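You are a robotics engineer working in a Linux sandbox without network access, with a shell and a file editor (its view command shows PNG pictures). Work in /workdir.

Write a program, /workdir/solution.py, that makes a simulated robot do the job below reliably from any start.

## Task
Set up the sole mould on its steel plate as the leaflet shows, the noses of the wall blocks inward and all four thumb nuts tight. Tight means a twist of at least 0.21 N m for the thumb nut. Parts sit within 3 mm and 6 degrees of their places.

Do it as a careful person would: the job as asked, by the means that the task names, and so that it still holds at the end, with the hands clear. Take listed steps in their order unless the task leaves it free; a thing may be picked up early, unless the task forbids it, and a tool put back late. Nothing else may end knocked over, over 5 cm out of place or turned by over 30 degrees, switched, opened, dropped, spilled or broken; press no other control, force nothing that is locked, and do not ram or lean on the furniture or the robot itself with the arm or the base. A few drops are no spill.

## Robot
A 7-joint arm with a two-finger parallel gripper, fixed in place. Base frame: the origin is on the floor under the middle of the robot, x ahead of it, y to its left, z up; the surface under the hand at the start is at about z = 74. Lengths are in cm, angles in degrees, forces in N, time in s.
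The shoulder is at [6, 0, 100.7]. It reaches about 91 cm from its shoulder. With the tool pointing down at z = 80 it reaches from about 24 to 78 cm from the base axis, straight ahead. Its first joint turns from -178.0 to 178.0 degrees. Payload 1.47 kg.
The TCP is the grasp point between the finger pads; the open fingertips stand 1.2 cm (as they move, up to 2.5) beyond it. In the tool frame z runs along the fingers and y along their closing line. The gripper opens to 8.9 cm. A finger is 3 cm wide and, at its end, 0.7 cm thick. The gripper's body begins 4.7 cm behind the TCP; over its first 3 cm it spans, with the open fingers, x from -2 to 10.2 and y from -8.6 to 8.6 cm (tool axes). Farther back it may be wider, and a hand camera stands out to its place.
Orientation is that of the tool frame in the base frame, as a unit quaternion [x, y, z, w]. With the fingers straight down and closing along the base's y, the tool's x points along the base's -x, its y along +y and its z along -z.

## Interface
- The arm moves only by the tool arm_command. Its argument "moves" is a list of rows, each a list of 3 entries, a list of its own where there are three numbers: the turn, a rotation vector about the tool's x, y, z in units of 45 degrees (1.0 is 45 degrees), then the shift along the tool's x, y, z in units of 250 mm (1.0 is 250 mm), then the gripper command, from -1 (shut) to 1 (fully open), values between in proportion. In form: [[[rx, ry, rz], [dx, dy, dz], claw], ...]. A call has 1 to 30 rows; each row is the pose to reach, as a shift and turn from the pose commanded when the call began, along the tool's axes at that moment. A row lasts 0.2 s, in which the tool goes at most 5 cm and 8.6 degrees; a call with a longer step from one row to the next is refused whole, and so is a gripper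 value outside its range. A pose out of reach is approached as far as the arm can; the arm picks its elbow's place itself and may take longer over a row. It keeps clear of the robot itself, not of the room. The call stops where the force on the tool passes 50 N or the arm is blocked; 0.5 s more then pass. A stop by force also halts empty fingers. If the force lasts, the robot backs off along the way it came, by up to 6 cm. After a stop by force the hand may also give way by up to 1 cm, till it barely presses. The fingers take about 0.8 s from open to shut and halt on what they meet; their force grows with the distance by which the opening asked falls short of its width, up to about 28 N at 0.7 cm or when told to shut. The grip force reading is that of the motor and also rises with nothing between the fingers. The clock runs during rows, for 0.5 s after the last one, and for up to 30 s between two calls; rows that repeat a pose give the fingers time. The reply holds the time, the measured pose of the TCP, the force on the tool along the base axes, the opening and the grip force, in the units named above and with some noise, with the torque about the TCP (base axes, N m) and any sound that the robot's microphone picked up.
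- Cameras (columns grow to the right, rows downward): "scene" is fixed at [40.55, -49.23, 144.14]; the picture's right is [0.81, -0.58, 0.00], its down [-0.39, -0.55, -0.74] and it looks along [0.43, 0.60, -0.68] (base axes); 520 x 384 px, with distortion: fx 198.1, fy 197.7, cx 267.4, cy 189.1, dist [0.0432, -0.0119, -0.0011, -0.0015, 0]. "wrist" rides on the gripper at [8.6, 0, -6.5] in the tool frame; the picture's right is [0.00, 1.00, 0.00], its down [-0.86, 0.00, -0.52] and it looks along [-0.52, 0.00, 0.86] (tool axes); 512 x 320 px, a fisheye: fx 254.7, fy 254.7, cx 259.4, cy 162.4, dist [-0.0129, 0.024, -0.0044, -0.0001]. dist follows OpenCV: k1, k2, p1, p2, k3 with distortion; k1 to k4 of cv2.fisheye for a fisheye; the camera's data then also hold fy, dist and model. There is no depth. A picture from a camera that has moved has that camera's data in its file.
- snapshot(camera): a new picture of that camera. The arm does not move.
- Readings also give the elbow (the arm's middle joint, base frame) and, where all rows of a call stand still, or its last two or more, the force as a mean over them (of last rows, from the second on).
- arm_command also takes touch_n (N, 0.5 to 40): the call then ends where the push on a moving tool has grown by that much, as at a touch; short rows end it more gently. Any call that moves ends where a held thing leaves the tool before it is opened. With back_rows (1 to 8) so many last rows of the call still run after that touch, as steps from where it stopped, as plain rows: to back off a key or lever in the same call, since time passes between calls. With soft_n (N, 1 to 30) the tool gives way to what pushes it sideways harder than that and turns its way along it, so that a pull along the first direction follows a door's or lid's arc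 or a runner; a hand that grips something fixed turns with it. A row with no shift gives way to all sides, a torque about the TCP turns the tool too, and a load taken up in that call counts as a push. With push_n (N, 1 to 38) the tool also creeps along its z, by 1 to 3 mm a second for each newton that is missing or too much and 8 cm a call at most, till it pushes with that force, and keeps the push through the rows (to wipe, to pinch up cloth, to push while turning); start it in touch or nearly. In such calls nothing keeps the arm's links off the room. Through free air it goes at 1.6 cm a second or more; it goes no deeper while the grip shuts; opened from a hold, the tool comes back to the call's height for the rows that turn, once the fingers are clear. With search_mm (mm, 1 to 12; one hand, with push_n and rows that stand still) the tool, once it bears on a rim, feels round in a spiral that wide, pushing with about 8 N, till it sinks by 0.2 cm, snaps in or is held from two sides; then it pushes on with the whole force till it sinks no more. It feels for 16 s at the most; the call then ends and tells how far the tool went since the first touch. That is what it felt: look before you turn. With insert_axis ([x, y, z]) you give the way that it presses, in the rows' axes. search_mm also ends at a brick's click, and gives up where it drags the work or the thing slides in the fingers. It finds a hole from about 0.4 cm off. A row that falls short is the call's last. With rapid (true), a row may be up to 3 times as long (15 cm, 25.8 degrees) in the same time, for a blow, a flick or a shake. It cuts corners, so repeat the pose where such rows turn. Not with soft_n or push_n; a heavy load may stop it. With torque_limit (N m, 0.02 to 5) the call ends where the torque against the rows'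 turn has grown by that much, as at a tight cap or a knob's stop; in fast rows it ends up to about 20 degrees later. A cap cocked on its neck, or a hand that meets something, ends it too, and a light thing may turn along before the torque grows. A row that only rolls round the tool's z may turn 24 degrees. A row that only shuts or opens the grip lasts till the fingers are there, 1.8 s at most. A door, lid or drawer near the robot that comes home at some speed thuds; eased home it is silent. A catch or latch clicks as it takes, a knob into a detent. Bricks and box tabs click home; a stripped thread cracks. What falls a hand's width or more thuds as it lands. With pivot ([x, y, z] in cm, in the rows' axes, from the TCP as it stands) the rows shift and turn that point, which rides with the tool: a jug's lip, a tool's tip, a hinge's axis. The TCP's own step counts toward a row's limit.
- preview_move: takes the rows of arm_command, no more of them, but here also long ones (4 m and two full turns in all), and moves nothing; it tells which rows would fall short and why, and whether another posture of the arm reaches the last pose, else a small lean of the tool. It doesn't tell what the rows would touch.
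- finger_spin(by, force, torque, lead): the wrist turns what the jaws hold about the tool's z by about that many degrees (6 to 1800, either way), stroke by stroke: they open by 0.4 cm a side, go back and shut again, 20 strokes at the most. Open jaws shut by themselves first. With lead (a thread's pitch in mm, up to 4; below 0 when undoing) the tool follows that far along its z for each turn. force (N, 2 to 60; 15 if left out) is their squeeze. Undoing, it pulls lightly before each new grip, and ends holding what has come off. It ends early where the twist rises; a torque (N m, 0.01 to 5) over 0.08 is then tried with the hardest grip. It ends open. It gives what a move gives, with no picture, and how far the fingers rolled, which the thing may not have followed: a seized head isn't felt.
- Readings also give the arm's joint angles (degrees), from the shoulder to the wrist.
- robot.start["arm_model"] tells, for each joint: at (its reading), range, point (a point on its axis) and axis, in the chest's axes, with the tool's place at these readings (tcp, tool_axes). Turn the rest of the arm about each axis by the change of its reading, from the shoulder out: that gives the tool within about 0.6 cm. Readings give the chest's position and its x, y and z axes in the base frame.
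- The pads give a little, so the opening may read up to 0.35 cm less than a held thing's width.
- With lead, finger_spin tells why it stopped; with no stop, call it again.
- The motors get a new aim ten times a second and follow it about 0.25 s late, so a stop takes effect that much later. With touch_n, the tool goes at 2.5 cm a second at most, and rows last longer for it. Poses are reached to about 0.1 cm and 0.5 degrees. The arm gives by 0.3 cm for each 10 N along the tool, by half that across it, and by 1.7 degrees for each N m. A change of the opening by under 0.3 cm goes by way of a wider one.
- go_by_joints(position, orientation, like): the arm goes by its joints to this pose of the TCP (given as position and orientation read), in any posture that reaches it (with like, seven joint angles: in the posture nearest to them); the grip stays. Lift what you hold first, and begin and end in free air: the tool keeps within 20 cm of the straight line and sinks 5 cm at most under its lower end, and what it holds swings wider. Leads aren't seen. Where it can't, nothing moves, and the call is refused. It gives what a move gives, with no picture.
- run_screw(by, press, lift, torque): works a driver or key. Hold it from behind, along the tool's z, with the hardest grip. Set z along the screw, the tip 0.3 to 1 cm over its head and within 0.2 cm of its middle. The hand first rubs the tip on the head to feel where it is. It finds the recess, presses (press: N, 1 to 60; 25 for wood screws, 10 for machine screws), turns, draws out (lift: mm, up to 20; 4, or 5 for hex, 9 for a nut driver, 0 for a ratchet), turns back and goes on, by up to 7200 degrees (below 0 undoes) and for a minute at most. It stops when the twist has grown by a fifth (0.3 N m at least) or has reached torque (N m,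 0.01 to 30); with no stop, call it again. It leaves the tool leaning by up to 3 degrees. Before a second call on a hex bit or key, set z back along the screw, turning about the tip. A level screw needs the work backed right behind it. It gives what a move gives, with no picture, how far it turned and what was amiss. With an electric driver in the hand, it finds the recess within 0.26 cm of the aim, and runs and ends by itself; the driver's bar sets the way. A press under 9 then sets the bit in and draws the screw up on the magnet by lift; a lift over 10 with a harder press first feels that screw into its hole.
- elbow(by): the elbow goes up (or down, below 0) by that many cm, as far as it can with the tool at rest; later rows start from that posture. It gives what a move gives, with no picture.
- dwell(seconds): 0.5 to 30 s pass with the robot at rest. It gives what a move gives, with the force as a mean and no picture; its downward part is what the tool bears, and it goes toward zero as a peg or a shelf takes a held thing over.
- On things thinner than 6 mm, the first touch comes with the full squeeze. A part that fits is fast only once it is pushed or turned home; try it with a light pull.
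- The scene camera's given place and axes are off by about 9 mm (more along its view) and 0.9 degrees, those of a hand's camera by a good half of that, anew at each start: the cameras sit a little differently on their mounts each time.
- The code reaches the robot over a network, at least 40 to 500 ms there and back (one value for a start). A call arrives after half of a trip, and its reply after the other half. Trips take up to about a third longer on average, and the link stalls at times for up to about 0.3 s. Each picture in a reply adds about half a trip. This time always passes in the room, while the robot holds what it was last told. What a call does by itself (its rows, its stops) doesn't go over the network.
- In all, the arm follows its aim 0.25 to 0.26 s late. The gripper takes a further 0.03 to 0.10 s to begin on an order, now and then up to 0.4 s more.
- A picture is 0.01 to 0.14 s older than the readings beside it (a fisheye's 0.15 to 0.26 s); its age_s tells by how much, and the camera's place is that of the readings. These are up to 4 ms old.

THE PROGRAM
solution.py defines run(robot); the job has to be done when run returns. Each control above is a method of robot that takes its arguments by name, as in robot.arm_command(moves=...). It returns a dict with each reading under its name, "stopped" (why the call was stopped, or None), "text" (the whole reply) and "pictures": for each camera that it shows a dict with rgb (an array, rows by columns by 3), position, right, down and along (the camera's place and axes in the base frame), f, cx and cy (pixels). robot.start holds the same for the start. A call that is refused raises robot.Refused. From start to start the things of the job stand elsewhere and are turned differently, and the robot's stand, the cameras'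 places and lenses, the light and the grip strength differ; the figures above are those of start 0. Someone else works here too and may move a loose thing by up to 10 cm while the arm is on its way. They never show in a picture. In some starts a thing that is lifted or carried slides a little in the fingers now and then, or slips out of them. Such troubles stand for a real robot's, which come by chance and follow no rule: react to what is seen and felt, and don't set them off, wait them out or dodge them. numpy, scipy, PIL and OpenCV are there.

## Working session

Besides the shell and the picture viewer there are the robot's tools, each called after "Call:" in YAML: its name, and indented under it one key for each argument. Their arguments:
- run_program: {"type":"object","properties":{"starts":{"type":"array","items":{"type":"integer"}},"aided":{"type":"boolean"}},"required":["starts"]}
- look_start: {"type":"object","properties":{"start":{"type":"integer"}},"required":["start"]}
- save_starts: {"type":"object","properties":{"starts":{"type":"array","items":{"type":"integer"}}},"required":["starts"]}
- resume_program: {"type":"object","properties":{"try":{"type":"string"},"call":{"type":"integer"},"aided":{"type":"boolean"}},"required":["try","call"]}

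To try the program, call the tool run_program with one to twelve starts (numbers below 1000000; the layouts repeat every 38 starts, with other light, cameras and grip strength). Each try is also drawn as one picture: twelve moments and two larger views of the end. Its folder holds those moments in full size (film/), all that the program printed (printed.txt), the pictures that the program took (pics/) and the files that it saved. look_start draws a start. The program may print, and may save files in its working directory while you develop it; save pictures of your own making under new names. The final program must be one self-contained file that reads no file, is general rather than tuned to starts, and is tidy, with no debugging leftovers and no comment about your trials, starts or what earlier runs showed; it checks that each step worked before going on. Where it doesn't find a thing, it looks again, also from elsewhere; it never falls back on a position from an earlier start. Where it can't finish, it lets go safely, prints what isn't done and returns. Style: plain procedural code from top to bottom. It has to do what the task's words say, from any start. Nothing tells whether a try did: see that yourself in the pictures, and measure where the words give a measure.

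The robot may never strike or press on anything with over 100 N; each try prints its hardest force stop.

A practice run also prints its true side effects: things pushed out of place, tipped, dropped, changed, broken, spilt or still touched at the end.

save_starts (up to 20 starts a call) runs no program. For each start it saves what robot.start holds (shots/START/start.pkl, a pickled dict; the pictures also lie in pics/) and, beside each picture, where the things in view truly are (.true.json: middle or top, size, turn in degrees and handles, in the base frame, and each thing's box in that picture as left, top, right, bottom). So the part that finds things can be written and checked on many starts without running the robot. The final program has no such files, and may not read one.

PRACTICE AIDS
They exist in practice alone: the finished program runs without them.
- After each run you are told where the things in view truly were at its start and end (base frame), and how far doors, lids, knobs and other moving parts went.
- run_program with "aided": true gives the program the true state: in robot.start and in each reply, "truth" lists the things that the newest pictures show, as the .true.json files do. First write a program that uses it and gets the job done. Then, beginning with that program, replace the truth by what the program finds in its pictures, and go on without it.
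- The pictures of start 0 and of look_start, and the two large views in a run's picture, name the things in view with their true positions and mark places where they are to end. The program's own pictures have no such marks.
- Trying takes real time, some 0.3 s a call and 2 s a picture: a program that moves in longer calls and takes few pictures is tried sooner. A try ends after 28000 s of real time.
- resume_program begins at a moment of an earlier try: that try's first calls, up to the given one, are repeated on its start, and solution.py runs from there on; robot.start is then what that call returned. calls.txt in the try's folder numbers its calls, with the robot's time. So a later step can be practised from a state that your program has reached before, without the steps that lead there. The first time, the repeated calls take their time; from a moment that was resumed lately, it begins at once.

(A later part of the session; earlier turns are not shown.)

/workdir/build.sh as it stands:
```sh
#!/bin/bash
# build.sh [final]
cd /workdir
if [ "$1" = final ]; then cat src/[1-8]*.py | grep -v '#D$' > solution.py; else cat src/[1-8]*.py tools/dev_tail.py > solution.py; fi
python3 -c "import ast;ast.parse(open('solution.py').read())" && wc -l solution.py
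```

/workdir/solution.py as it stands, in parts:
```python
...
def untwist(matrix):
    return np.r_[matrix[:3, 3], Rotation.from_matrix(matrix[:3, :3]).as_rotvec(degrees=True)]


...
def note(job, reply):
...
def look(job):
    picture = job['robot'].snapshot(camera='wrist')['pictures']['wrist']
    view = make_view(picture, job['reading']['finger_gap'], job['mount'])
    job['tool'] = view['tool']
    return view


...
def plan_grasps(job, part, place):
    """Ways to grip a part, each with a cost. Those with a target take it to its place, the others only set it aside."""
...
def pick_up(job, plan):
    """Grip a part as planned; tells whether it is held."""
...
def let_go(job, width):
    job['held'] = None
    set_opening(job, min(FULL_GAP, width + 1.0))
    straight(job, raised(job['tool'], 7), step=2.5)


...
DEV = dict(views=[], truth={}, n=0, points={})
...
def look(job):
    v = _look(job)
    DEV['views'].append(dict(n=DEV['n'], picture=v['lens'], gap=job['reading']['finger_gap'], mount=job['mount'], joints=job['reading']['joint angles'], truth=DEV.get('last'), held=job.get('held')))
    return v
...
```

```bash
cd /workdir; for s in 77 79 81 83; do echo "## $s"; grep -nE "INJECT|SLIPPED|FOUND|NO GRIP|set down|LOOSE|STOP|Stopped|fetch|untwine" runs/022_start$s/log.txt | cut -c1-170 | grep -vE "^[0-9]+:LOOSE.*MISSING \{\}" | head -70; done
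```

```text
## 77
1:   untwine [ 39. -23. -25. 134. -18.  37.  13.] [ 12. -23.   0. 134.   0.  35.  -0.] [ 11. -21.   0. 135.   0.  35.  -0.] 3
3:   untwine [ 31.  46.  22.  59. -16.  78. -48.] [ 43.  46.   0.  59.   0.  77. -55.] [ 42.  44.   1.  59.  -1.  77. -55.] 8
4:   untwine [ 53.  32. -24.  86.  14.  66. 118.] [ 35.  32.   0.  86.   0.  64. 127.] [ 35.  29.  -0.  86.  -0.  65. 127.] 21
5:   untwine [ 44.  14.  39. 111. -19.  27.  14.] [ 81.  14.   0. 111.   0.  26.   0.] [ 80.  11.   2. 112.  -2.  26.   2.] 26
6:   untwine [ 16.  49. -22.  56.  22.  45.  -9.] [ 5. 49.  0. 56.  0. 44. -0.] [ 5. 48.  0. 57. -0. 44.  0.] 41
8:LOOSE [('red w', 0.78, 0.97), ('red w', 0.75, 0.99), ('sole ', 0.79, 0.94), ('blue ', 0.77, 0.94), ('heel ', 0.8, 0.87), ('green', 0.7, 0.99), ('toe p', 0.77, 0.9), ('s
19:   untwine [ 18.  -6.  35. 134.   5.  51.  22.] [ 54.  -6.   0. 134.   0.  51.  26.] [ 51.  -5.   4. 134.   0.  50.  25.] 68
33:INJECT heel pad 101
34:   SLIPPED [-15.9  -0.2   7. ] 101 None
39:   untwine [ 47.  45.  24.  67. -18.  72. -99.] [  62.   45.    0.   67.    0.   71. -108.] [  61.   42.    2.   67.   -2.   71. -107.] 111
42:   untwine [ 77.  48. -34.  64.  26.  75.  96.] [ 57.  48.   0.  64.   0.  72. 108.] [ 59.  44.  -3.  65.   2.  72. 106.] 120
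45:   FOUND heel pad [39.8 58.  77.1] tilt 17 0.78 122 TRUE [-0.   0.  -0.1] yaw -0 tilt 17
46:heel pad [40.1 57.8 75.8] r 67.1 tilt 17 ((-1.5, 0, 90), 180, 0, 0, 0) 12.8 fetch 122
47:   untwine [ 55.  51.  22.  55. -33.  84. -74.] [ 60.  51.   0.  55.   0.  80. -89.] [ 68.  49.  -5.  56. -13.  80. -82.] 125
53:   set down [-0.13  0.03  0.17 -0.05 -0.1  -0.09] 0 [ 46.  52.  78. -73.  -0.  -0.] 141
63:toe pad [84.9 22.2 74. ] r 82.0 tilt 0 ((-0.9, 3.8, -32), 180, 30, 0, 0) 17.2 fetch 167
69:   set down [ 0.01 -0.03  0.03 -0.26 -0.34 -0.03] 0 [ 45.  32.  77.  73. -29.  -9.] 185
71:   untwine [ 136.   -2. -110.  128.   -2.   51.  -53.] [ 26.  -2.   0. 128.   0.  52. -55.] [117.   0. -92. 129.  -0.  51. -55.] 190
81:   untwine [103.  35. -41.  89.  24.  65. -64.] [ 72.  35.   0.  89.   0.  61. -50.] [ 68.  28.   4.  90.  -2.  61. -48.] 211
91:   untwine [ 18.  61. -24.  37.  17.  79.  41.] [ 9. 61.  0. 37.  0. 79. 45.] [11. 61. -3. 36. -2. 80. 46.] 232
106:INJECT blue wall block 267
107:   SLIPPED [ 9.6 -3.8  6.9] 267 None
116:   FOUND blue wall block [54.9 20.3 76.3] tilt 38 0.96 286 TRUE [-0.   0.1 -0.1] yaw -0 tilt 38
117:blue wall block [55.6 20.8 75.2] r 53.8 tilt 38 ((0, 0, 90), 0, -30, 0, 0) 14.0 fetch 286
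123:   set down [-0.06  0.09  0.05 -0.09  0.17 -0.07] 0 [47. 21. 77.  1.  1. 41.] 303
135:   untwine [ 33.   7.  32. 121.  -4.  53. -86.] [ 64.   7.   0. 121.   0.  53. -90.] [ 61.   6.   3. 122.   0.  52. -90.] 333
146:   untwine [ 36.  31. -40.  94.  22.  63.  20.] [ 4. 31.  0. 94.  0. 60. 34.] [ 4. 26. -0. 94.  0. 60. 34.] 358
161:INJECT green wall block 393
162:   SLIPPED [ -2.9 -11.1   6.7] 393 None
171:   FOUND green wall block [36.  35.7 76.4] tilt 90 0.74 412 TRUE [-0.1 -0.  -0. ] yaw -6 tilt 90
172:green wall block [35.6 34.4 76.4] r 45.4 tilt 90 ((0.3, 0, 0), 0, 60, 0, 0) 21.0 fetch 412
178:   set down [-0.03 -0.03  0.19 -0.21  0.25  0.05] 18 [  45.   49.   78. -136.   29.   30.] 429
179:   untwine [  8. -27.  45. 153.  43.  25. -31.] [ 50. -27.   0. 153.   0.  18.   0.] [ 46. -21.   4. 156.   4.  19.  -3.] 434
185:   FOUND green wall block [34.7 33.8 75.4] tilt 0 0.86 446 TRUE [-0.1 -0.1 -0. ] yaw -0 tilt 180
201:INJECT slotted cover 484
202:   SLIPPED [-4.5  5.   6.7] 484 None
209:   untwine [ 56.  42. -20.  64.  14.  76. 100.] [ 44.  42.   0.  64.   0.  75. 107.] [ 45.  40.  -2.  65.   1.  75. 106.] 498
212:   FOUND slotted cover [51.5 49.1 79.6] tilt 44 0.87 499 TRUE [-0.1 -0.  -0.1] yaw 0 tilt 45
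213:slotted cover [51.7 48.9 79.3] r 66.9 tilt 44 ((4, 0, 0), 180, 30, 0, 18) 39.8 fetch 499
217:  #506 STOP arm_command stopped in row 2: the held thing left the tool; the commanded pose is now the measured one
218:   NO GRIP True 0.0 3.16
221:   untwine [ 30.  36.  30.  82. -23.  57. -52.] [ 52.  36.   0.  82.   0.  54. -65.] [ 51.  33.   1.  83.  -2.  55. -64.] 515
226:   untwine [ 58.  46. -28.  61.  20.  78.  98.] [ 43.  46.   0.  61.   0.  76. 107.] [ 43.  43.  -1.  62.   0.  76. 106.] 522
229:   FOUND slotted cover [53.1 48.8 78.7] tilt 1 0.85 523 TRUE [-0.1 -0.  -0.1] yaw -0 tilt 0
254:   untwine [ 67.  56.  25.  46. -21.  81.   5.] [78. 56.  0. 46.  0. 79. -2.] [77. 55.  1. 46. -1. 80. -2.] 574
275:INJECT thumb nut 614
276:   SLIPPED [12.7 -2.5  7. ] 614 None
285:   FOUND thumb nut [58.8 21.6 76.2] tilt 179 0.89 633 
286:thumb nut [58.8 21.6 77. ] r 57.0 tilt 1 (0, 180, 4) 18.3 fetch 633
287:   untwine [  -6.   55.   30.   56.    9.  100. -128.] [  22.   55.    0.   56.    0.  101. -124.] [   1.   53.   17.   55.   18.  102. -132.] 637
293:   set down [ 0.06  0.03 -0.01 -0.11  0.05  0.15] 104 [51. 22. 77.  1.  0. 34.] 652
300:   untwine [ 46.   8. -27. 120.   5.  53. 104.] [ 20.   8.   0. 120.   0.  53. 108.] [ 20.   8.  -0. 120.  -0.  53. 108.] 671
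303:   FOUND thumb nut [51.7 17.9 75.3] tilt 91 0.79 673 
321:   untwine [ 62.  30.  25.  89. -14.  63.   9.] [81. 30.  0. 89.  0. 62.  1.] [80. 28.  2. 90. -1. 62.  2.] 705
336:thumb nut [52.4 18.1 75.3] r 49.8 tilt 89 (0, 180, 14) 26.2 fetch 730
342:   set down [-0.1   0.18 -0.11 -0.15 -0.02 -0.21] 90 [49. 22. 77.  2. -0. -0.] 747
351:   FOUND thumb nut [51.6 19.  75.4] tilt 88 0.88 767 
352:thumb nut [51.8 18.3 75.4] r 49.3 tilt 88 (315, 0, 7) 20.1 fetch 767
358:   set down [ 0.05  0.06  0.09 -0.09  0.09 -0.17] 36 [  50.   21.   77. -134.   30.   29.] 784
359:   untwine [ -3. -10.  25. 145.  12.  20.  -9.] [ 22. -10.   0. 145.   0.  19.  -0.] [ 20.  -9.   2. 145.   2.  19.  -2.] 789
365:   FOUND thumb nut [52.1 18.4 74.8] tilt 0 0.93 801 
## 79
2:   untwine [-18.  -6.  20. 133.   3.  53. 123.] [  2.  -6.   0. 133.   0.  53. 125.] [  1.  -6.   2. 133.   0.  53. 125.] 19
3:   untwine [ 39. -14.  25. 139.  14.  23. -10.] [ 64. -14.   0. 139.   0.  22.   0.] [ 62. -13.   2. 140.   1.  22.  -0.] 24
4:   untwine [ 27.  -8. -20. 134.  -6.  22.   4.] [  7.  -8.   0. 134.   0.  22.  -0.] [ 10.  -7.  -4. 134.  -1.  22.   0.] 33
6:LOOSE [('red w', 0.75, 0.97), ('toe p', 0.78, 0.86), ('blue ', 0.69, 0.95), ('sole ', 0.75, 0.88), ('green', 0.69, 0.94), ('red w', 0.71, 0.91), ('green', 0.7, 0.91), (
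17:   untwine [ 38.   2.  24. 126.  -1.  52. -24.] [ 62.   2.   0. 126.   0.  52. -25.] [ 60.   2.   2. 126.  -0.  52. -24.] 67
31:INJECT heel pad 99
32:   SLIPPED [-12.1  -0.    8.3] 99 None
39:   untwine [ 53.  12. -28. 116.   7.  54. 102.] [ 26.  12.   0. 116.   0.  54. 107.] [ 26.  10.   0. 116.  -0.  54. 108.] 117
42:   FOUND heel pad [50.8 24.8 77. ] tilt 2 0.78 119 TRUE [0.  0.  0.1] yaw 0 tilt 3
43:heel pad [50.8 24.9 75.6] r 51.2 tilt 2 ((-1.5, 0, 90), 180, 0, 0, 0) 12.3 fetch 119
49:   set down [-0.03  0.09  0.13  0.08  0.07 -0.06] 0 [60. 42. 78. 24.  0. -0.] 135
70:   untwine [-19.  -2. -28. 131.  -1.  51.  72.] [-48.  -2.   0. 131.   0.  51.  71.] [-19.  -2. -28. 131.  -1.  51.  72.] 185
80:   untwine [ 49.  62.  22.  35. -20.  86. -27.] [ 56.  62.   0.  35.   0.  84. -32.] [ 56.  63.   1.  32.  -1.  86. -32.] 206
85:INJECT red wall block 217
86:   SLIPPED [-6.6 -5.9  7.1] 217 None
95:   FOUND red wall block [38.7 14.7 76.3] tilt 24 0.86 236 TRUE [ 0.1 -0.1  0.1] yaw -5 tilt 157
96:red wall block [39.3 14.7 75. ] r 36.4 tilt 24 ((0.3, 0, 0), 180, -18, 0, 0) 15.9 fetch 236
102:   set down [-0.01 -0.05  0.09  0.   -0.24 -0.07] 0 [57. 40. 77.  7.  3. 27.] 252
113:   untwine [-11.  28. -31.  95.  16.  61.  63.] [-36.  28.   0.  95.   0.  60.  73.] [-34.  25.  -3.  95.   1.  60.  73.] 278
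123:   untwine [ 32.  60.  36.  43. -31.  84. -64.] [ 46.  60.   0.  43.   0.  80. -74.] [ 47.  56.  -3.  44.   2.  81. -74.] 302
133:   untwine [ 35. -44. -57. 149. -40.  65.  -1.] [-26. -44.   0. 149.   0.  52. -34.] [-10. -25. -16. 152.  -8.  53. -27.] 326
158:   FOUND slotted cover [51.8 28.3 75.3] tilt 0 0.77 383 TRUE [-0.  -0.   0.1] yaw 0 tilt 0
160:   untwine [ 14.  -9. -45. 136.  -8.  52. -36.] [-32.  -9.   0. 136.   0.  51. -43.] [-30.  -6.  -2. 136.  -0.  51. -42.] 385
165:INJECT slotted cover 395
166:   SLIPPED [-1.2  7.9  7.3] 395 None
175:   FOUND slotted cover [54.4  1.  78.5] tilt 1 0.83 409 TRUE [-0.  -0.1  0.1] yaw 0 tilt 0
176:slotted cover [54.4  1.  78.1] r 48.4 tilt 1 ((0, 0, 0), 180, 6, 0, 0) 13.7 fetch 409
182:   set down [ 0.12  0.09  0.05 -0.34 -0.05  0.14] 0 [ 60. -20.  77.   6.  -1.  -6.] 423
193:   untwine [  -2.   20.   38.  107.  -15.   58. -136.] [  32.   20.    0.  107.    0.   56. -146.] [  30.   17.    2.  107.   -1.   56. -146.] 450
218:   untwine [-22.  49. -23.  58.  18.  76.  -1.] [-35.  49.   0.  58.   0.  74.   7.] [-34.  48.  -0.  58.   0.  74.   7.] 500
223:INJECT thumb nut 512
224:   SLIPPED [11.3  7.   7.2] 512 None
230:   FOUND thumb nut [ 50.1 -15.1  74.7] tilt 179 0.82 527 TRUE [-0.  -0.1 -0. ] yaw 0 tilt 180
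251:INJECT thumb nut 564
252:   SLIPPED [-26.7 -17.8   4.8] 564 None
254:   untwine [  83.  -13.  -25.  141.   -7.   50. -103.] [  58.  -13.    0.  141.    0.   50. -108.] [  58.  -12.   -0.  141.    0.   50. -108.] 570
259:   FOUND thumb nut [28.1 32.  74.7] tilt 0 0.89 580 TRUE [ 0.  -0.1  0. ] yaw 0 tilt 0
276:thumb nut [ 50.1 -15.1  75.4] r 46.6 tilt 1 (330, 180, 4) 16.2 fetch 605
277:   untwine [ -16.   11.  -23.  122.   49.   69. -131.] [-20.  11.   0. 122.   0.  54. -85.] [ -62.   11.   26.  122.   42.   64. -126.] 608
283:   set down [ 0.21 -0.1  -0.06 -0.26 -0.03 -0.07] 104 [ 54. -21.  77.   4.   3.  34.] 623
292:   FOUND thumb nut [ 54.4 -18.8  75.2] tilt 90 0.68 643 TRUE [-0.1 -0.1 -0. ] yaw 0 tilt 90
293:thumb nut [ 55.  -19.1  75.2] r 52.6 tilt 90 (210, 180, 7) 19.7 fetch 643
299:   set down [ 0.    0.02 -0.04  0.39 -0.06 -0.38] 44 [ 53. -21.  77.   6.   4.  34.] 658
303:   untwine [  2.  15. -27. 111.   8.  55. 102.] [-23.  15.   0. 111.   0.  55. 108.] [-21.  14.  -2. 111.   0.  55. 108.] 673
306:   FOUND thumb nut [ 55.1 -19.   74.7] tilt 0 0.9 675 TRUE [ 0. -0.  0.] yaw 0 tilt 0
## 81
2:   untwine [  23.   35.   32.   82.  -19.   68. -116.] [  47.   35.    0.   82.    0.   66. -127.] [  45.   31.    3.   83.   -1.   66. -126.] 9
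3:   untwine [ 70.   9. -34. 124.  19.  25.  68.] [ 36.   9.   0. 124.   0.  24.  83.] [ 32.   8.   4. 124.   5.  23.  78.] 18
4:   untwine [ 54.  24.  34.  99. -24.  32.  15.] [84. 24.  0. 99.  0. 29. -0.] [ 81.  20.   3. 100.  -3.  29.   2.] 25
5:   untwine [ 29. -13. -27. 138. -14.  23.  10.] [  1. -13.   0. 138.   0.  22.  -1.] [  1. -12.   0. 138.   0.  22.  -1.] 42
7:LOOSE [('red w', 0.74, 0.99), ('toe p', 0.8, 0.9), ('red w', 0.77, 0.92), ('thumb', 0.76, 0.91), ('blue ', 0.75, 0.92), ('thumb', 0.74, 0.93), ('thumb', 0.73, 0.92), ('
9:   untwine [ 14.   4.  22. 123.  -2.  52.  81.] [ 35.   4.   0. 123.   0.  52.  79.] [ 24.   4.  11. 123.  -1.  52.  80.] 45
19:   untwine [ 79.  64.  30.  35. -27.  79.   2.] [89. 64.  0. 35.  0. 77. -5.] [88. 62.  1. 35. -0. 78. -6.] 67
24:INJECT arch pad 78
25:   SLIPPED [4.6 2.5 6.3] 78 None
32:   untwine [ 72.  34. -30.  85.  18.  65.  98.] [ 50.  34.   0.  85.   0.  63. 109.] [ 50.  31.  -0.  85.   0.  64. 109.] 96
35:   FOUND arch pad [44.5 48.8 76.7] tilt 16 0.78 98 TRUE [0.  0.1 0. ] yaw -2 tilt 16
36:arch pad [44.6 48.6 76. ] r 62.1 tilt 16 ((0, 0, 90), 180, -6, 0, 0) 16.3 fetch 98
42:   set down [-0.02 -0.04  0.33  0.24 -0.08  0.03] 0 [51. 49. 77. 16.  1.  6.] 114
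44:   untwine [ 23.  13.  28. 114.  -7.  55. -70.] [ 49.  13.   0. 114.   0.  55. -76.] [ 46.  12.   2. 114.  -1.  55. -75.] 119
53:heel pad [29.2 72.4 74. ] r 76.0 tilt 0 ((0.9, 3.8, 32), 0, 6, 0, 0) 15.9 fetch 139
57:   untwine [  71.   52.   21.   56.  -19.   64. -100.] [  81.   52.    0.   56.    0.   62. -108.] [  80.   51.    3.   56.   -2.   62. -107.] 150
60:   untwine [ 92.  56. -31.  53.  28.  66.  97.] [ 77.  56.   0.  53.   0.  63. 108.] [ 79.  52.  -4.  54.   4.  63. 107.] 159
63:   FOUND heel pad [20.1 75.3 75.4] tilt 0 0.77 161 TRUE [-0.  0.  0.] yaw 0 tilt 0
64:heel pad [20.1 75.3 74. ] r 76.6 tilt 0 ((0.9, 3.8, 32), 0, 6, 0, 0) 16.1 fetch 161
70:   set down [ 0.04  0.06 -0.03 -0.1   0.03  0.05] 0 [39. 45. 77.  8. -0. -6.] 179
76:INJECT heel pad 195
77:   SLIPPED [-8.9  5.5  6.8] 195 None
84:   untwine [ 58.  17. -21. 108.   7.  56. 102.] [ 39.  17.   0. 108.   0.  56. 107.] [ 39.  16.   0. 108.  -0.  56. 108.] 211
87:   FOUND heel pad [46.5 35.9 77.3] tilt 31 0.7 213 TRUE [0.1 0.1 0. ] yaw -0 tilt 32
88:heel pad [47.1 36.3 76.1] r 54.8 tilt 31 ((3.4, 4, 0), 0, -24, 0, 0) 19.0 fetch 213
94:   set down [-0.17  0.01  0.12 -0.08  0.16  0.22] 0 [44. 39. 77.  1.  1. 24.] 229
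96:   untwine [ 22.   9.  22. 119.  -4.  54. -78.] [ 43.   9.   0. 119.   0.  53. -81.] [ 41.   8.   2. 119.  -0.  54. -81.] 234
105:toe pad [84.  27.2 74. ] r 82.6 tilt 0 ((-0.9, 3.8, -32), 0, 36, 0, 0) 19.0 fetch 253
111:   set down [-0.1   0.06  1.12 -0.14  0.37 -0.18] 0 [ 42.  26.  78. 144. -22.  29.] 272
113:   untwine [ 73.   2. -47. 127.   2.  52.  21.] [ 27.   2.   0. 127.   0.  51.  22.] [ 52.   1. -25. 127.   1.  51.  22.] 277
145:INJECT blue wall block 353
146:   SLIPPED [-0.7  6.7  7.1] 353 None
152:   FOUND blue wall block [35.8 36.5 75.4] tilt 0 0.87 368 TRUE [-0.  0.  0.] yaw -0 tilt 180
163:   untwine [ 24.  36. -34.  85.  21.  66.  22.] [-2. 36.  0. 85.  0. 64. 35.] [-2. 31. -0. 85.  0. 64. 35.] 395
173:   untwine [ 63.  43.  42.  76. -29.  72. -60.] [ 90.  43.   0.  76.   0.  67. -75.] [ 86.  37.   6.  77.  -4.  67. -73.] 417
183:   untwine [ 40.  35. -46.  92.  27.  65.  37.] [ 4. 35.  0. 92.  0. 61. 54.] [11. 27. -8. 92.  4. 61. 51.] 442
211:   untwine [ 36.  10.  22. 117.  -5.  54.  11.] [ 57.  10.   0. 117.   0.  54.   7.] [ 58.  10.  -1. 117.   0.  54.   7.] 505
228:   untwine [ 45.  10.  21. 117.  -5.  54.   4.] [ 65.  10.   0. 117.   0.  53.   1.] [ 63.  10.   3. 117.  -1.  53.   2.] 533
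233:INJECT thumb nut 544
234:   SLIPPED [9.6 8.5 6.8] 544 None
241:   untwine [ 77.  26. -21.  95.  10.  60. 102.] [ 60.  26.   0.  95.   0.  60. 109.] [ 60.  25.   0.  95.  -0.  60. 109.] 562
244:   FOUND thumb nut [34.3 51.3 75.4] tilt 89 0.77 564 TRUE [ 0.1 -0.   0. ] yaw 0 tilt 90
276:thumb nut [33.7 50.8 75.3] r 57.9 tilt 89 (225, 0, 7) 24.9 fetch 619
282:   set down [-0.26 -0.18  0.44 -0.17 -0.12 -0.27] 36 [ 56.  63.  77. 133. -30.  29.] 634
288:   FOUND thumb nut [32.2 48.7 74.7] tilt 0 0.86 650 TRUE [ 0.  -0.1 -0. ] yaw 0 tilt 0
294:INJECT thumb nut 663
295:   SLIPPED [ 7.9 -9.8  6.9] 663 None
297:   untwine [ 59.  45. -22.  66.  18.  62.  57.] [46. 45.  0. 66.  0. 61. 65.] [46. 43.  0. 66.  0. 61. 65.] 669
299:   untwine [ 40.  45.  25.  66. -21.  63. -56.] [ 55.  45.   0.  66.   0.  61. -66.] [ 54.  43.   1.  67.  -2.  61. -65.] 672
304:   untwine [ 62.  53. -25.  53.  21.  77. 100.] [ 50.  53.   0.  53.   0.  75. 109.] [ 50.  50.  -0.  54.   0.  74. 109.] 683
307:   FOUND thumb nut [49.6 54.6 79. ] tilt 2 0.79 685 TRUE [ 0.   0.  -0.1] yaw 0 tilt 0
308:thumb nut [49.6 54.6 78.2] r 69.9 tilt 2 ((0, 0, 45), 180, 0, 0, 0) 12.0 fetch 685
314:   set down [ 0.02 -0.01  0.03  0.15  0.23  0.41] 0 [ 53.  57.  77. -24.   0.   0.] 700
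316:   untwine [ 35.  16.  24. 109.  -8.  56.  12.] [ 57.  16.   0. 109.   0.  55.   7.] [ 56.  15.   1. 109.  -0.  56.   7.] 705
340:   untwine [  39.   53.   24.   53.  -19.   74. -101.] [  51.   53.    0.   53.    0.   73. -109.] [  50.   51.    2.   53.   -1.   73. -108.] 743
343:   untwine [ 64.  54. -31.  54.  25.  75.  98.] [ 49.  54.   0.  54.   0.  72. 108.] [ 49.  50.  -0.  54.   0.  73. 108.] 751
346:   FOUND thumb nut [51.9 54.2 79.1] tilt 11 0.87 753 TRUE [ 0.1  0.  -0. ] yaw 0 tilt 11
347:thumb nut [52.  54.3 78.4] r 71.2 tilt 11 ((0, 0, 75), 180, 12, 0, 0) 13.1 fetch 753
353:   set down [-0.01  0.03  0.06 -0.24 -0.35  0.07] 0 [ 50.  49.  77.  -0.  -0. -12.] 770
355:   untwine [ 28.  12.  22. 115.  -6.  54.  18.] [ 49.  12.   0. 115.   0.  54.  14.] [ 48.  11.   1. 115.  -0.  54.  14.] 775
## 83
1:   untwine [-40. -31.  45. 133.  37.  43. -27.] [ 12. -31.   0. 133.   0.  35.   0.] [ 21. -21.  -9. 135.  -6.  35.   4.] 3
3:   untwine [ 24. -23.  25. 146.  20.  25. -14.] [ 48. -23.   0. 146.   0.  23.   0.] [ 47. -21.   2. 146.   1.  23.   0.] 24
4:   untwine [ 13.  -2. -22. 127.  -1.  23.   1.] [ -9.  -2.   0. 127.   0.  23.   0.] [ 13.  -2. -22. 127.  -1.  23.   1.] 33
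5:   untwine [ -3.  13. -30. 111.  13.  27.  -9.] [-31.  13.   0. 111.   0.  26.  -0.] [-30.  12.  -1. 112.   0.  26.   0.] 38
7:LOOSE [('red w', 0.77, 0.99), ('sole ', 0.82, 0.93), ('toe p', 0.83, 0.91), ('blue ', 0.74, 0.96), ('red w', 0.77, 0.92), ('thumb', 0.73, 0.95), ('slott', 0.75, 0.9), (
13:  #55 STOP arm_command stopped in row 3: the held thing left the tool; the commanded pose is now the measured one
14:   SLIPPED [  0.  -22.7   3.4] 55 stopped in row 3: the held thing left the tool; the commanded pose is now the measured one
16:   untwine [ 15. -49. -21. 165. -17.  63. -86.] [  -6.  -49.    0.  165.    0.   61. -101.] [  -5.  -46.   -2.  166.   -1.   60. -100.] 62
19:   untwine [-49. -50.  24. 165.  21.  64.  83.] [-25. -50.   0. 165.   0.  60. 101.] [-28. -47.   3. 166.   3.  60.  98.] 71
22:   FOUND sole bed [30.  -6.6 74.6] tilt 0 0.92 73 TRUE [ 0.   0.1 -0. ] yaw 1 tilt 0
43:   untwine [ 30.  52.  22.  53. -18.  77.  95.] [41. 52.  0. 53.  0. 76. 88.] [41. 50. -0. 54.  0. 76. 87.] 118
72:   untwine [-44.  20. -21. 104.   8.  58. -19.] [-63.  20.   0. 104.   0.  57. -13.] [-64.  19.   1. 104.  -0.  57. -13.] 184
83:   untwine [-20.  -9.  59. 133.  10.  52.  -2.] [ 40.  -9.   0. 133.   0.  51.   5.] [ 43.  -5.  -3. 134.  -0.  51.   6.] 205
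94:   untwine [-31.  41. -36.  77.  25.  70.  24.] [-55.  41.   0.  77.   0.  66.  38.] [-59.  36.   5.  77.  -4.  66.  40.] 229
108:INJECT green wall block 262
109:   SLIPPED [25.1 12.1  7.3] 262 None
110:   untwine [-59.  22.  26. 111. -24.  20.  17.] [-33.  22.   0. 111.   0.  18.   0.] [-32.  19.  -1. 112.   0.  19.   0.] 266
117:   untwine [-22.  33. -28.  87.  16.  64.  98.] [-44.  33.   0.  87.   0.  62. 108.] [-42.  30.  -2.  88.   1.  62. 108.] 283
120:   FOUND green wall block [ 51.5 -41.3  76.1] tilt 87 0.72 285 TRUE [ 0.1  0.1 -0. ] yaw 16 tilt 90
122:   untwine [ -3.   6.  65. 126.  -7.  52. -39.] [ 62.   6.   0. 126.   0.  51. -44.] [ 56.   2.   6. 126.  -0.  52. -44.] 290
132:green wall block [ 51.5 -39.9  76. ] r 60.6 tilt 87 ((0, 0, 90), 180, 60, 0, 0) 20.2 fetch 308
133:   untwine [-41.  63. -30.  34.  42. 110.  36.] [-43.  63.   0.  34.   0. 104.  49.] [-52.  61.   7.  35.  12. 105.  45.] 312
139:   set down [ 0.05 -0.1   0.3   0.02  0.06 -0.14] 18 [ 60. -40.  78. -64.  38. -19.] 326
141:   untwine [-65.  32.  35.  90. -20.  64. -96.] [ -38.   32.    0.   90.    0.   61. -108.] [ -39.   28.    2.   91.   -1.   62. -108.] 333
144:   untwine [-13.  33. -37.  90.  21.  64.  96.] [-41.  33.   0.  90.   0.  61. 108.] [-40.  28.  -2.  91.   0.  61. 108.] 342
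147:   FOUND green wall block [ 52.5 -38.5  75.4] tilt 0 0.89 344 TRUE [-0.  -0.1  0. ] yaw 0 tilt 0
149:   untwine [-61.  32.  27.  88. -16.  64. -56.] [-40.  32.   0.  88.   0.  62. -65.] [-40.  29.   0.  89.   0.  62. -66.] 348
154:INJECT green wall block 360
155:   SLIPPED [ 3.7 -6.7  7.1] 360 None
156:   untwine [-46. -22.  27. 155.  25.  21. -18.] [-22. -22.   0. 155.   0.  19.  -0.] [-22. -20.  -0. 156.   0.  19.  -0.] 364
165:   FOUND green wall block [ 45.  -20.5  77.5] tilt 90 0.7 380 TRUE [-0.1  0.1  0. ] yaw 27 tilt 90
166:green wall block [ 43.6 -20.7  77.5] r 42.9 tilt 90 ((0, 0, 90), 180, 66, 0, 0) 51.6 fetch 380
177:   FOUND green wall block [ 45.1 -20.4  77.4] tilt 87 0.71 404 TRUE [-0.   0.  -0.1] yaw 26 tilt 90
178:green wall block [ 43.7 -20.7  77.4] r 43.0 tilt 87 (15, 180, 14) 52.3 fetch 404
182:   NO GRIP False 4.57 2.8
191:   FOUND green wall block [ 45.  -20.4  77.4] tilt 88 0.72 430 TRUE [-0. -0. -0.] yaw -23 tilt 90
192:green wall block [ 43.7 -20.7  77.3] r 43.0 tilt 88 (165, 180, 14) 60.6 fetch 430
196:   NO GRIP False 4.6 2.8
205:   FOUND green wall block [ 45.1 -20.4  77.4] tilt 88 0.71 457 TRUE [-0.   0.  -0.1] yaw -22 tilt 90
206:green wall block [ 43.7 -20.7  77.4] r 43.0 tilt 88 ((0, 0, 90), 180, 66, 0, 0) 60.7 fetch 457
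210:   NO GRIP False 5.57 4.6
219:   FOUND green wall block [ 45.1 -20.4  77.4] tilt 88 0.71 485 TRUE [-0.   0.  -0.1] yaw -23 tilt 90
220:green wall block [ 43.7 -20.7  77.4] r 43.0 tilt 88 (165, 0, 14) 67.8 fetch 485
224:   NO GRIP False 4.58 2.8
233:   FOUND green wall block [ 45.  -20.4  77.5] tilt 88 0.7 511 TRUE [-0.   0.1 -0. ] yaw -23 tilt 90
234:green wall block [ 43.7 -20.7  77.4] r 43.0 tilt 88 ((0, 0, 90), 0, 84, 0, 0) 70.2 fetch 511
238:   NO GRIP False 5.62 4.6
239:   untwine [ -5. -20. -24. 154. -21.  20.  15.] [-27. -20.   0. 154.   0.  18.  -0.] [-26. -19.  -1. 154.  -1.  18.   0.] 523
248:   FOUND green wall block [ 45.  -20.4  77.4] tilt 88 0.68 539 TRUE [-0.1  0.  -0. ] yaw -23 tilt 90
249:green wall block [ 43.7 -20.7  77.4] r 43.0 tilt 88 (15, 0, 14) 75.8 fetch 539
253:   NO GRIP False 4.59 2.8
255:   untwine [-63. -13.  26. 142.  11.  41.  54.] [-36. -13.   0. 142.   0.  40.  62.] [-35. -12.  -2. 142.   2.  41.  61.] 553
263:   FOUND green wall block [ 45.1 -20.4  77.5] tilt 88 0.7 567 TRUE [-0.   0.1 -0.1] yaw -23 tilt 90
264:green wall block [ 43.7 -20.7  77.4] r 43.0 tilt 88 ((0, 0, 90), 180, 66, 0, 0) 78.1 fetch 567
268:   NO GRIP False 5.55 4.6
275:   untwine [-10.  -2. -20. 131.  -1.  51. 108.] [-30.  -2.   0. 131.   0.  51. 108.] [-10.  -2. -20. 131.  -1.  51. 108.] 595
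278:   FOUND green wall block [ 45.  -20.4  77.5] tilt 90 0.69 597 TRUE [-0.   0.1  0. ] yaw -21 tilt 90
279:green wall block [ 43.6 -20.6  77.5] r 42.9 tilt 90 ((0, 0, 90), 0, 78, 0, 0) 83.2 fetch 597
285:   set down [ 0.01 -0.08  0.13 -0.5  -0.03  0.07] 36 [ 54. -44.  79. 140. -27.  33.] 612
288:   untwine [-25.  23. -22. 100.  10.  59.  -7.] [-44.  23.   0. 100.   0.  58.  -0.] [-42.  22.  -2. 100.   1.  58.  -1.] 623
292:   FOUND green wall block [ 45.4 -37.8  75.4] tilt 0 0.85 629 TRUE [ 0. -0.  0.] yaw -0 tilt 0
318:INJECT slotted cover 684
319:   SLIPPED [-15.1  -3.2   8.9] 684 None
322:   untwine [ 38.  15. -25. 111.   8.  56.  -5.] [ 15.  15.   0. 111.   0.  55.   0.] [ 16.  14.  -1. 111.   0.  55.  -0.] 694
326:   FOUND slotted cover [52.6 12.7 75.2] tilt 7 0.83 700 TRUE [-0.1 -0.   0. ] yaw -0 tilt 8
327:slotted cover [52.6 12.6 74.8] r 48.3 tilt 7 ((0, 0, 0), 180, 18, 0, 0) 14.2 fetch 700
333:   set down [ 0.11  0.02  0.01 -0.05 -0.18  0.25] 0 [ 64.  41.  77.   0.  -0. -18.] 717
335:   untwine [ 26.  38.  21.  77. -14.  68.   8.] [41. 38.  0. 77.  0. 66.  1.] [40. 37.  1. 76. -0. 67.  1.] 722
350:   SLIPPED [-18.7 -16.5   5.5] 753 None
352:   untwine [ 71. -31. -46. 149. -26.  57. -86.] [  23.  -31.    0.  149.    0.   52. -108.] [  28.  -22.   -5.  150.   -2.   52. -106.] 759
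```

```bash
cd /workdir && sed -n '340,420p' runs/022_start83/log.txt | grep -v untwine | cut -c1-200; echo; sed -n '150,160p' runs/022_start79/log.txt | cut -c1-200;  sed -n '53,64p' runs/022_start81/log.txt | cut -c1-200
```

```text
   hold 0.8 [-0.12  0.47] 0.93 735 3.19 TRUE [-0. -0.  0.] yaw -0 tilt 0
   hover [-0.    0.07  2.16  0.01  0.1  -0.06]
   down [ 0.01  0.02  1.94 -0.14 -0.23  0.26] [-1.2, 0.4, 1.5] 739
   search [-0.01 -0.07 -0.09 -0.18  0.74  0.1 ] [0.4, 0.0, -0.1] 740 stopped in row 3: it sank and bears again, or is held from two sides; the commanded pose is now the measured one
   placed [ 0.02  0.09 -0.05  2.24  0.31  0.09] 0.91 743 TRUE [0. 0. 0.] yaw -0 tilt 0
thumb nut [37.8 11.8 74. ] r 33.9 tilt 0 ((0, 0, 105), 180, 0, 0, 0) 0.0 direct 743
   measure [-0.01 -0.04 -0.  ] [0.79, 0.5] 747 TRUE [ 0. -0. -0.] yaw 0 tilt 0
   measure [ 0.01 -0.01 -0.  ] [0.9, 0.34] 749 TRUE [-0. -0. -0.] yaw 0 tilt 0
   at grasp [-0.07  0.02  0.03  0.09  0.24  0.21] None
   held [-0.03  0.01 -0.03 -0.09 -0.24 -0.21] 0.79 752 2.72 2.69 TRUE [-0.  -0.1 -0.1] yaw 0 tilt 1
   SLIPPED [-18.7 -16.5   5.5] 753 None
   FIND thumb nut [([37.7, 11.9, 74.0], 0.89, 0.88)]
   FIND thumb nut [([37.6, 11.9, 74.0], 0.82, 0.89)]
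   FIND thumb nut [([37.6, 11.9, 74.0], 0.81, 0.89)]
   FIND thumb nut [([37.6, 11.9, 74.0], 0.8, 0.9)]
   ANYHOW thumb nut [37.7 11.9 74.  -0.4 -1.5  2.9] tilt 2 0.79 0.91 1
   FOUND thumb nut [37.6 11.9 74.7] tilt 0 0.9 770 TRUE [-0.  0. -0.] yaw 0 tilt 0
thumb nut [37.6 11.9 74. ] r 33.8 tilt 0 ((0, 0, 15), 180, 0, 0, 0) 0.0 direct 770
   measure [-0.01  0.    0.  ] [0.8, 0.51] 774 TRUE [-0. -0. -0.] yaw 0 tilt 0
   measure [ 0.03 -0.03  0.  ] [0.83, 0.34] 776 TRUE [-0.  0. -0.] yaw 0 tilt 0
   at grasp [-0.03 -0.09  0.05  0.11  0.01 -0.06] None
   held [-0.14  0.04 -0.03  0.34  0.04 -0.05] 0.8 780 2.61 2.69 TRUE [-0.  -0.  -0.1] yaw 0 tilt 0
   hold 0.82 [ 0.02 -0.98] 0.8 784 2.61 TRUE [ 0.  -0.1 -0. ] yaw 0 tilt 0
   hover [ 0.01 -0.02  1.41  0.1   0.12  0.3 ]
   down [-0.01 -0.    1.12  0.08  0.23  0.3 ] [-0.4, 0.4, -0.2] 787
   search [-0.13 -0.01  0.74 -0.    0.68  0.07] [-0.8, -0.2, 0.5] 788 stopped in row 3: it sank and bears again, or is held from two sides; the commanded pose is now the measured one
   spin 789 4.04 mean force: [-0.12, 0.05, -0.2] / fingers rolled: 1100.0 / strokes: 7
   spun [  0.12   0.     0.4    0.85   0.47 159.64] 0.32
   spin 791 4.04 mean force: [-0.01, 0.08, 0.17] / fingers rolled: 900.0 / strokes: 6
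   spun [  0.04   0.03   0.15   1.2   -0.62 159.18] 0.01
   spin 793 3.91 mean force: [-0.2, 0.01, -0.11] / fingers rolled: 183.0 / strokes: 4 / stopped: the twist at the wrist rose to the torque asked for
   spun [ -0.28   0.07   0.05   0.88   0.28 -30.65] -0.06
   placed [-0.03  0.02 -0.05  0.24 -1.03 -0.  ] 0.92 796 TRUE [-0.1  0.1  0.1] yaw 0 tilt 0
thumb nut [ 30.2 -25.6  74. ] r 35.2 tilt 0 ((0, 0, 45), 180, 0, 0, 0) 0.0 direct 796
   measure [ 0.04 -0.05 -0.  ] [0.9, 0.63] 801 TRUE [-0.  -0.1 -0. ] yaw 0 tilt 0
   measure [-0.03 -0.01 -0.  ] [0.89, 0.36] 803 TRUE [-0.  -0.1 -0. ] yaw 0 tilt 0
   at grasp [-0.    0.01  0.09 -0.1   0.05 -0.26] None
   held [-0.04  0.03 -0.08  0.1  -0.05  0.26] 0.78 806 2.8 2.69 TRUE [-0.1  0.   0. ] yaw 0 tilt 0
   hold 0.82 [-0.07  1.25] 0.93 810 2.8 TRUE [ 0.  -0.1  0. ] yaw 0 tilt 0
   hover [ 0.02 -0.05  1.39  0.05 -0.22 -0.27]
   down [-0.04 -0.07  0.81 -0.37  0.17 -0.27] [-0.9, 0.2, 1.2] 814
   spin 815 4.19 mean force: [-0.2, 0.03, -0.04] / fingers rolled: 1100.0 / strokes: 7
   spun [ -0.05  -0.03   0.49   0.08   0.32 159.36] 0.32
   spin 817 4.19 mean force: [-0.13, -0.02, 0.09] / fingers rolled: 900.0 / strokes: 6
   spun [  0.01   0.02   0.16   0.9   -0.21 158.77] 0.01
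   spin 819 4.19 mean force: [0.28, 0.12, 0.0] / fingers rolled: 222.0 / strokes: 4 / stopped: the twist at the wrist rose to the torque asked for
   spun [-0.08 -0.04 -0.18  0.27  0.52 -8.2 ] -0.07
   placed [-0.04 -0.01 -0.05  0.56 -0.87  0.  ] 0.9 822 TRUE [-0.  -0.1  0.1] yaw 0 tilt 0
thumb nut [ 30.1 -34.9  74. ] r 42.4 tilt 0 ((0, 0, 45), 180, 0, 0, 0) 0.0 direct 822
   measure [ 0.04 -0.05 -0.  ] [0.93, 0.53] 827 
   measure [-0.04 -0.04 -0.  ] [0.78, 0.38] 829 
   at grasp [-0.    0.12  0.02 -0.1   0.05 -0.41] None
   held [-0.04  0.01 -0.02 -0.17  0.46 -0.1 ] 0.86 833 2.62 2.69 
Traceback (most recent call last):
  File "solution.py", line 1432, in run
    part = fit_part(job, name, job['plate'] @ place)
  File "solution.py", line 1405, in fit_part
    if bring(job, plan, place):
       ~~~~~^^^^^^^^^^^^^^^^^^
  File "solution.py", line 1362, in bring
    if target is None or not lower_into(job, part, target):
                             ~~~~~~~~~~^^^^^^^^^^^^^^^^^^^
  File "solution.py", line 1287, in lower_into
    carry(job, part, pose(z=entry + 1.2) @ target)
    ~~~~~^^^^^^^^^^^^^^^^^^^^^^^^^^^^^^^^^^^^^^^^^
  File "solution.py", line 1497, in carry
    if time.time() - DEV['t0'] > 3000: raise SystemError('dev time')
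                                       ^^^^^^^^^^^^^^^^^^^^^^^^^^^^^
SystemError: dev time
Stopped: dev time. Not fitted: thumb nut, thumb nut.

   placed [ 0.11 -0.04  0.07  0.79 -0.08  0.  ] 0.96 367 TRUE [ 0.1 -0.   0.1] yaw 0 tilt 0
slotted cover [51.8 27.8 74.9] r 53.5 tilt 0 ((0, 0, 0), 180, 0, 0, 0) 0.1 direct 367
   measure [-0.07 -0.01  3.89] [0.22] 371 TRUE [0.1 0.5 0.1] yaw -5 tilt 0
   FIND slotted cover [([51.8, 28.4, 74.9], 0.78, 0.9), ([47.9, 28.5, 74.9], 0.5, 0.64), ([55.6, 28.2, 74.9], 0.44, 0.65), ([49.5, 25.2, 74.9], 0.4, 0.29), ([51.3, 28.3, 73.9], 0.73, 0.86), ([48.1, 28
   FIND slotted cover [([51.8, 28.3, 74.9], 0.75, 0.87), ([48.8, 30.4, 74.9], 0.41, 0.2), ([54.8, 30.8, 74.9], 0.4, 0.13), ([49.3, 25.9, 74.9], 0.35, 0.16), ([52.7, 27.9, 73.9], 0.67, 0.72), ([49.2, 2
   FIND slotted cover [([51.8, 28.3, 74.9], 0.7, 0.79), ([48.7, 30.4, 74.9], 0.4, 0.23), ([54.8, 30.7, 74.9], 0.39, 0.11), ([50.1, 25.3, 74.9], 0.36, 0.17), ([51.8, 27.9, 73.9], 0.68, 0.68), ([49.0, 3
   FIND slotted cover [([51.8, 28.3, 74.9], 0.72, 0.77), ([55.1, 26.0, 74.9], 0.41, 0.23), ([48.8, 30.4, 74.9], 0.4, 0.28), ([49.1, 26.2, 74.9], 0.4, 0.22), ([51.8, 27.9, 73.9], 0.63, 0.57), ([48.7, 3
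   ANYHOW slotted cover [ 51.8  28.3  75.    0.7   0.6 177.8] tilt 1 0.56 0.73 2
   FOUND slotted cover [51.8 28.3 75.3] tilt 0 0.77 383 TRUE [-0.  -0.   0.1] yaw 0 tilt 0
slotted cover [ 40.7 -21.5  74.9] r 40.9 tilt 0 ((0, 0, 0), 180, 0, 0, 0) 0.1 direct 383
   untwine [ 14.  -9. -45. 136.  -8.  52. -36.] [-32.  -9.   0. 136.   0.  51. -43.] [-30.  -6.  -2. 136.  -0.  51. -42.] 385
heel pad [29.2 72.4 74. ] r 76.0 tilt 0 ((0.9, 3.8, 32), 0, 6, 0, 0) 15.9 fetch 139
   measure [-0.01  0.03 -0.06] [0.84] 143 TRUE [-0. -0.  0.] yaw 1 tilt 0
   measure [-0.1  -0.18  0.44] [0.1] 145 TRUE [ 5.  -8.1  0. ] yaw 5 tilt 0
   FIND heel pad [([20.0, 75.3, 74.0], 0.79, 0.87)]
   untwine [  71.   52.   21.   56.  -19.   64. -100.] [  81.   52.    0.   56.    0.   62. -108.] [  80.   51.    3.   56.   -2.   62. -107.] 150
   FIND heel pad [([20.1, 75.3, 74.0], 0.79, 0.77)]
   FIND heel pad [([20.1, 75.3, 74.0], 0.78, 0.79)]
   untwine [ 92.  56. -31.  53.  28.  66.  97.] [ 77.  56.   0.  53.   0.  63. 108.] [ 79.  52.  -4.  54.   4.  63. 107.] 159
   FIND heel pad [([20.1, 75.3, 74.0], 0.8, 0.77)]
   ANYHOW heel pad [  20.1   75.3   74.     0.2   -0.3 -133. ] tilt 0 0.77 0.76 9
   FOUND heel pad [20.1 75.3 75.4] tilt 0 0.77 161 TRUE [-0.  0.  0.] yaw 0 tilt 0
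heel pad [20.1 75.3 74. ] r 76.6 tilt 0 ((0.9, 3.8, 32), 0, 6, 0, 0) 16.1 fetch 161
```

View /workdir/runs/022_start77/film.png

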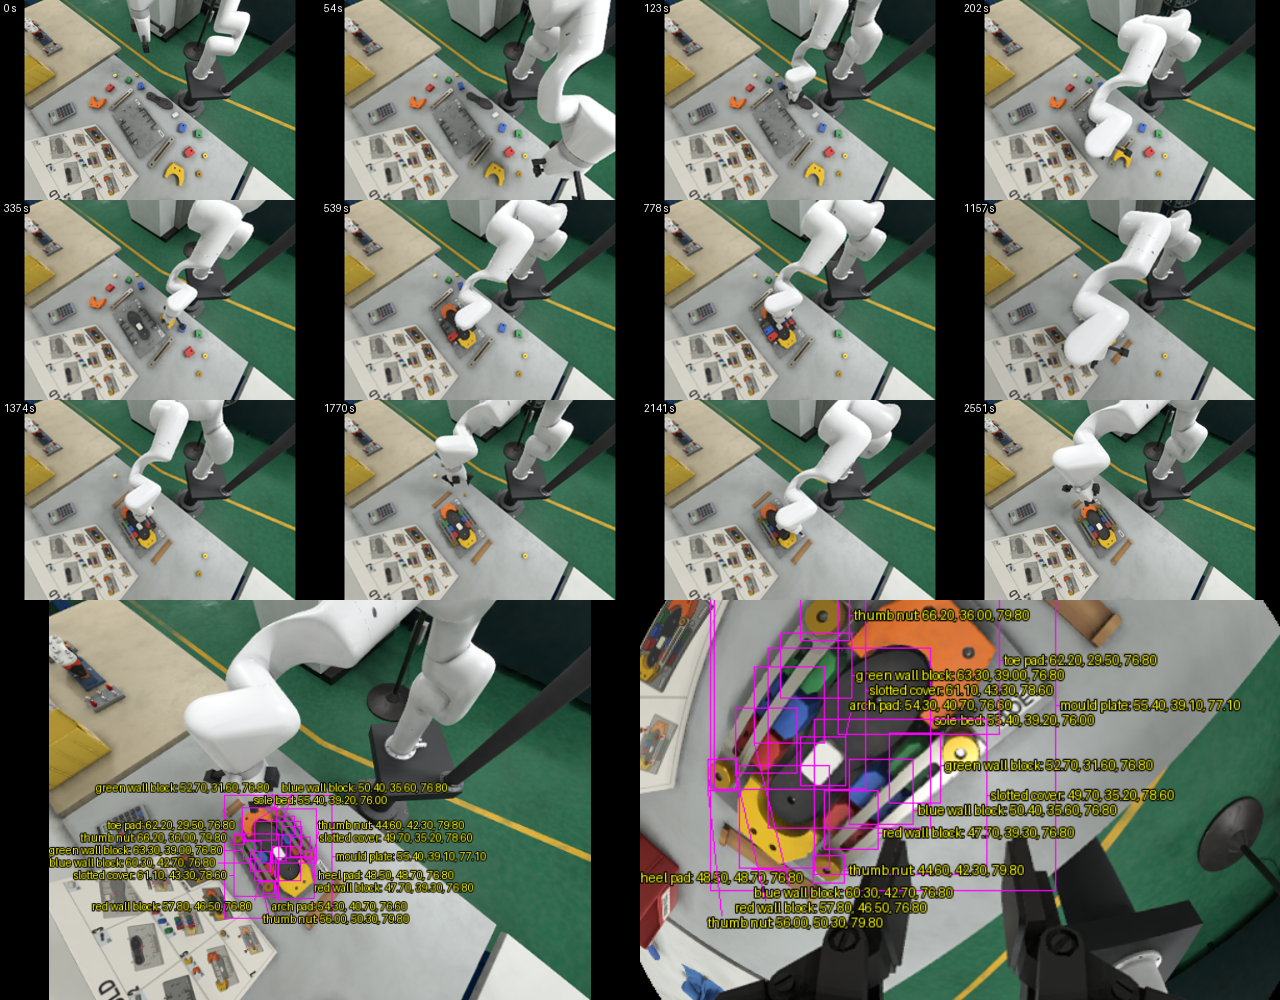

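```bash
cd /workdir && cat > tools/twist.py <<'EOF'

_withdraw = withdraw
def withdraw(job):
    _withdraw(job)
    if job['to do']: return
    robot = job['robot']
    def yaw_now(part):
        look(job)
        ts = [t for t in DEV.get('last') or [] if t['name'] == 'thumb nut' and norm(np.array(t['centre'])[:2] - part['pose'][:2, 3]) < 1]
        return ts[0].get('yaw') if ts else None
    for part in job['placed'][-4:]:
        plan = min([p for p in plan_grasps(job, part, part['pose']) if p['target'] is not None], key=lambda p: p['cost'])
        if not pick_up(job, plan): print('TWIST no grip'); continue
        job['held'] = None
        y0 = yaw_now(part)
        t0 = note(job, robot.dwell(seconds=1)); base = job['tool']; rows = []
        for k in range(30):
            r = note(job, robot.arm_command(moves=[[[0, 0, 0.4 / 45], [0, 0, 0], -1]] * 4))
            rows.append((round(float(untwist(inv(base) @ job['tool'])[5]), 1), round(r['torque'][2] - t0['torque'][2], 2)))
            if abs(rows[-1][1]) > 0.42: break
        print('TWIST', y0, yaw_now(part), t0['torque'], rows)
        let_go(job, 2.7)
    _withdraw(job)
    print('twist done')
EOF
./build.sh && cat tools/twist.py >> solution.py
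```

```text
1490 solution.py
```

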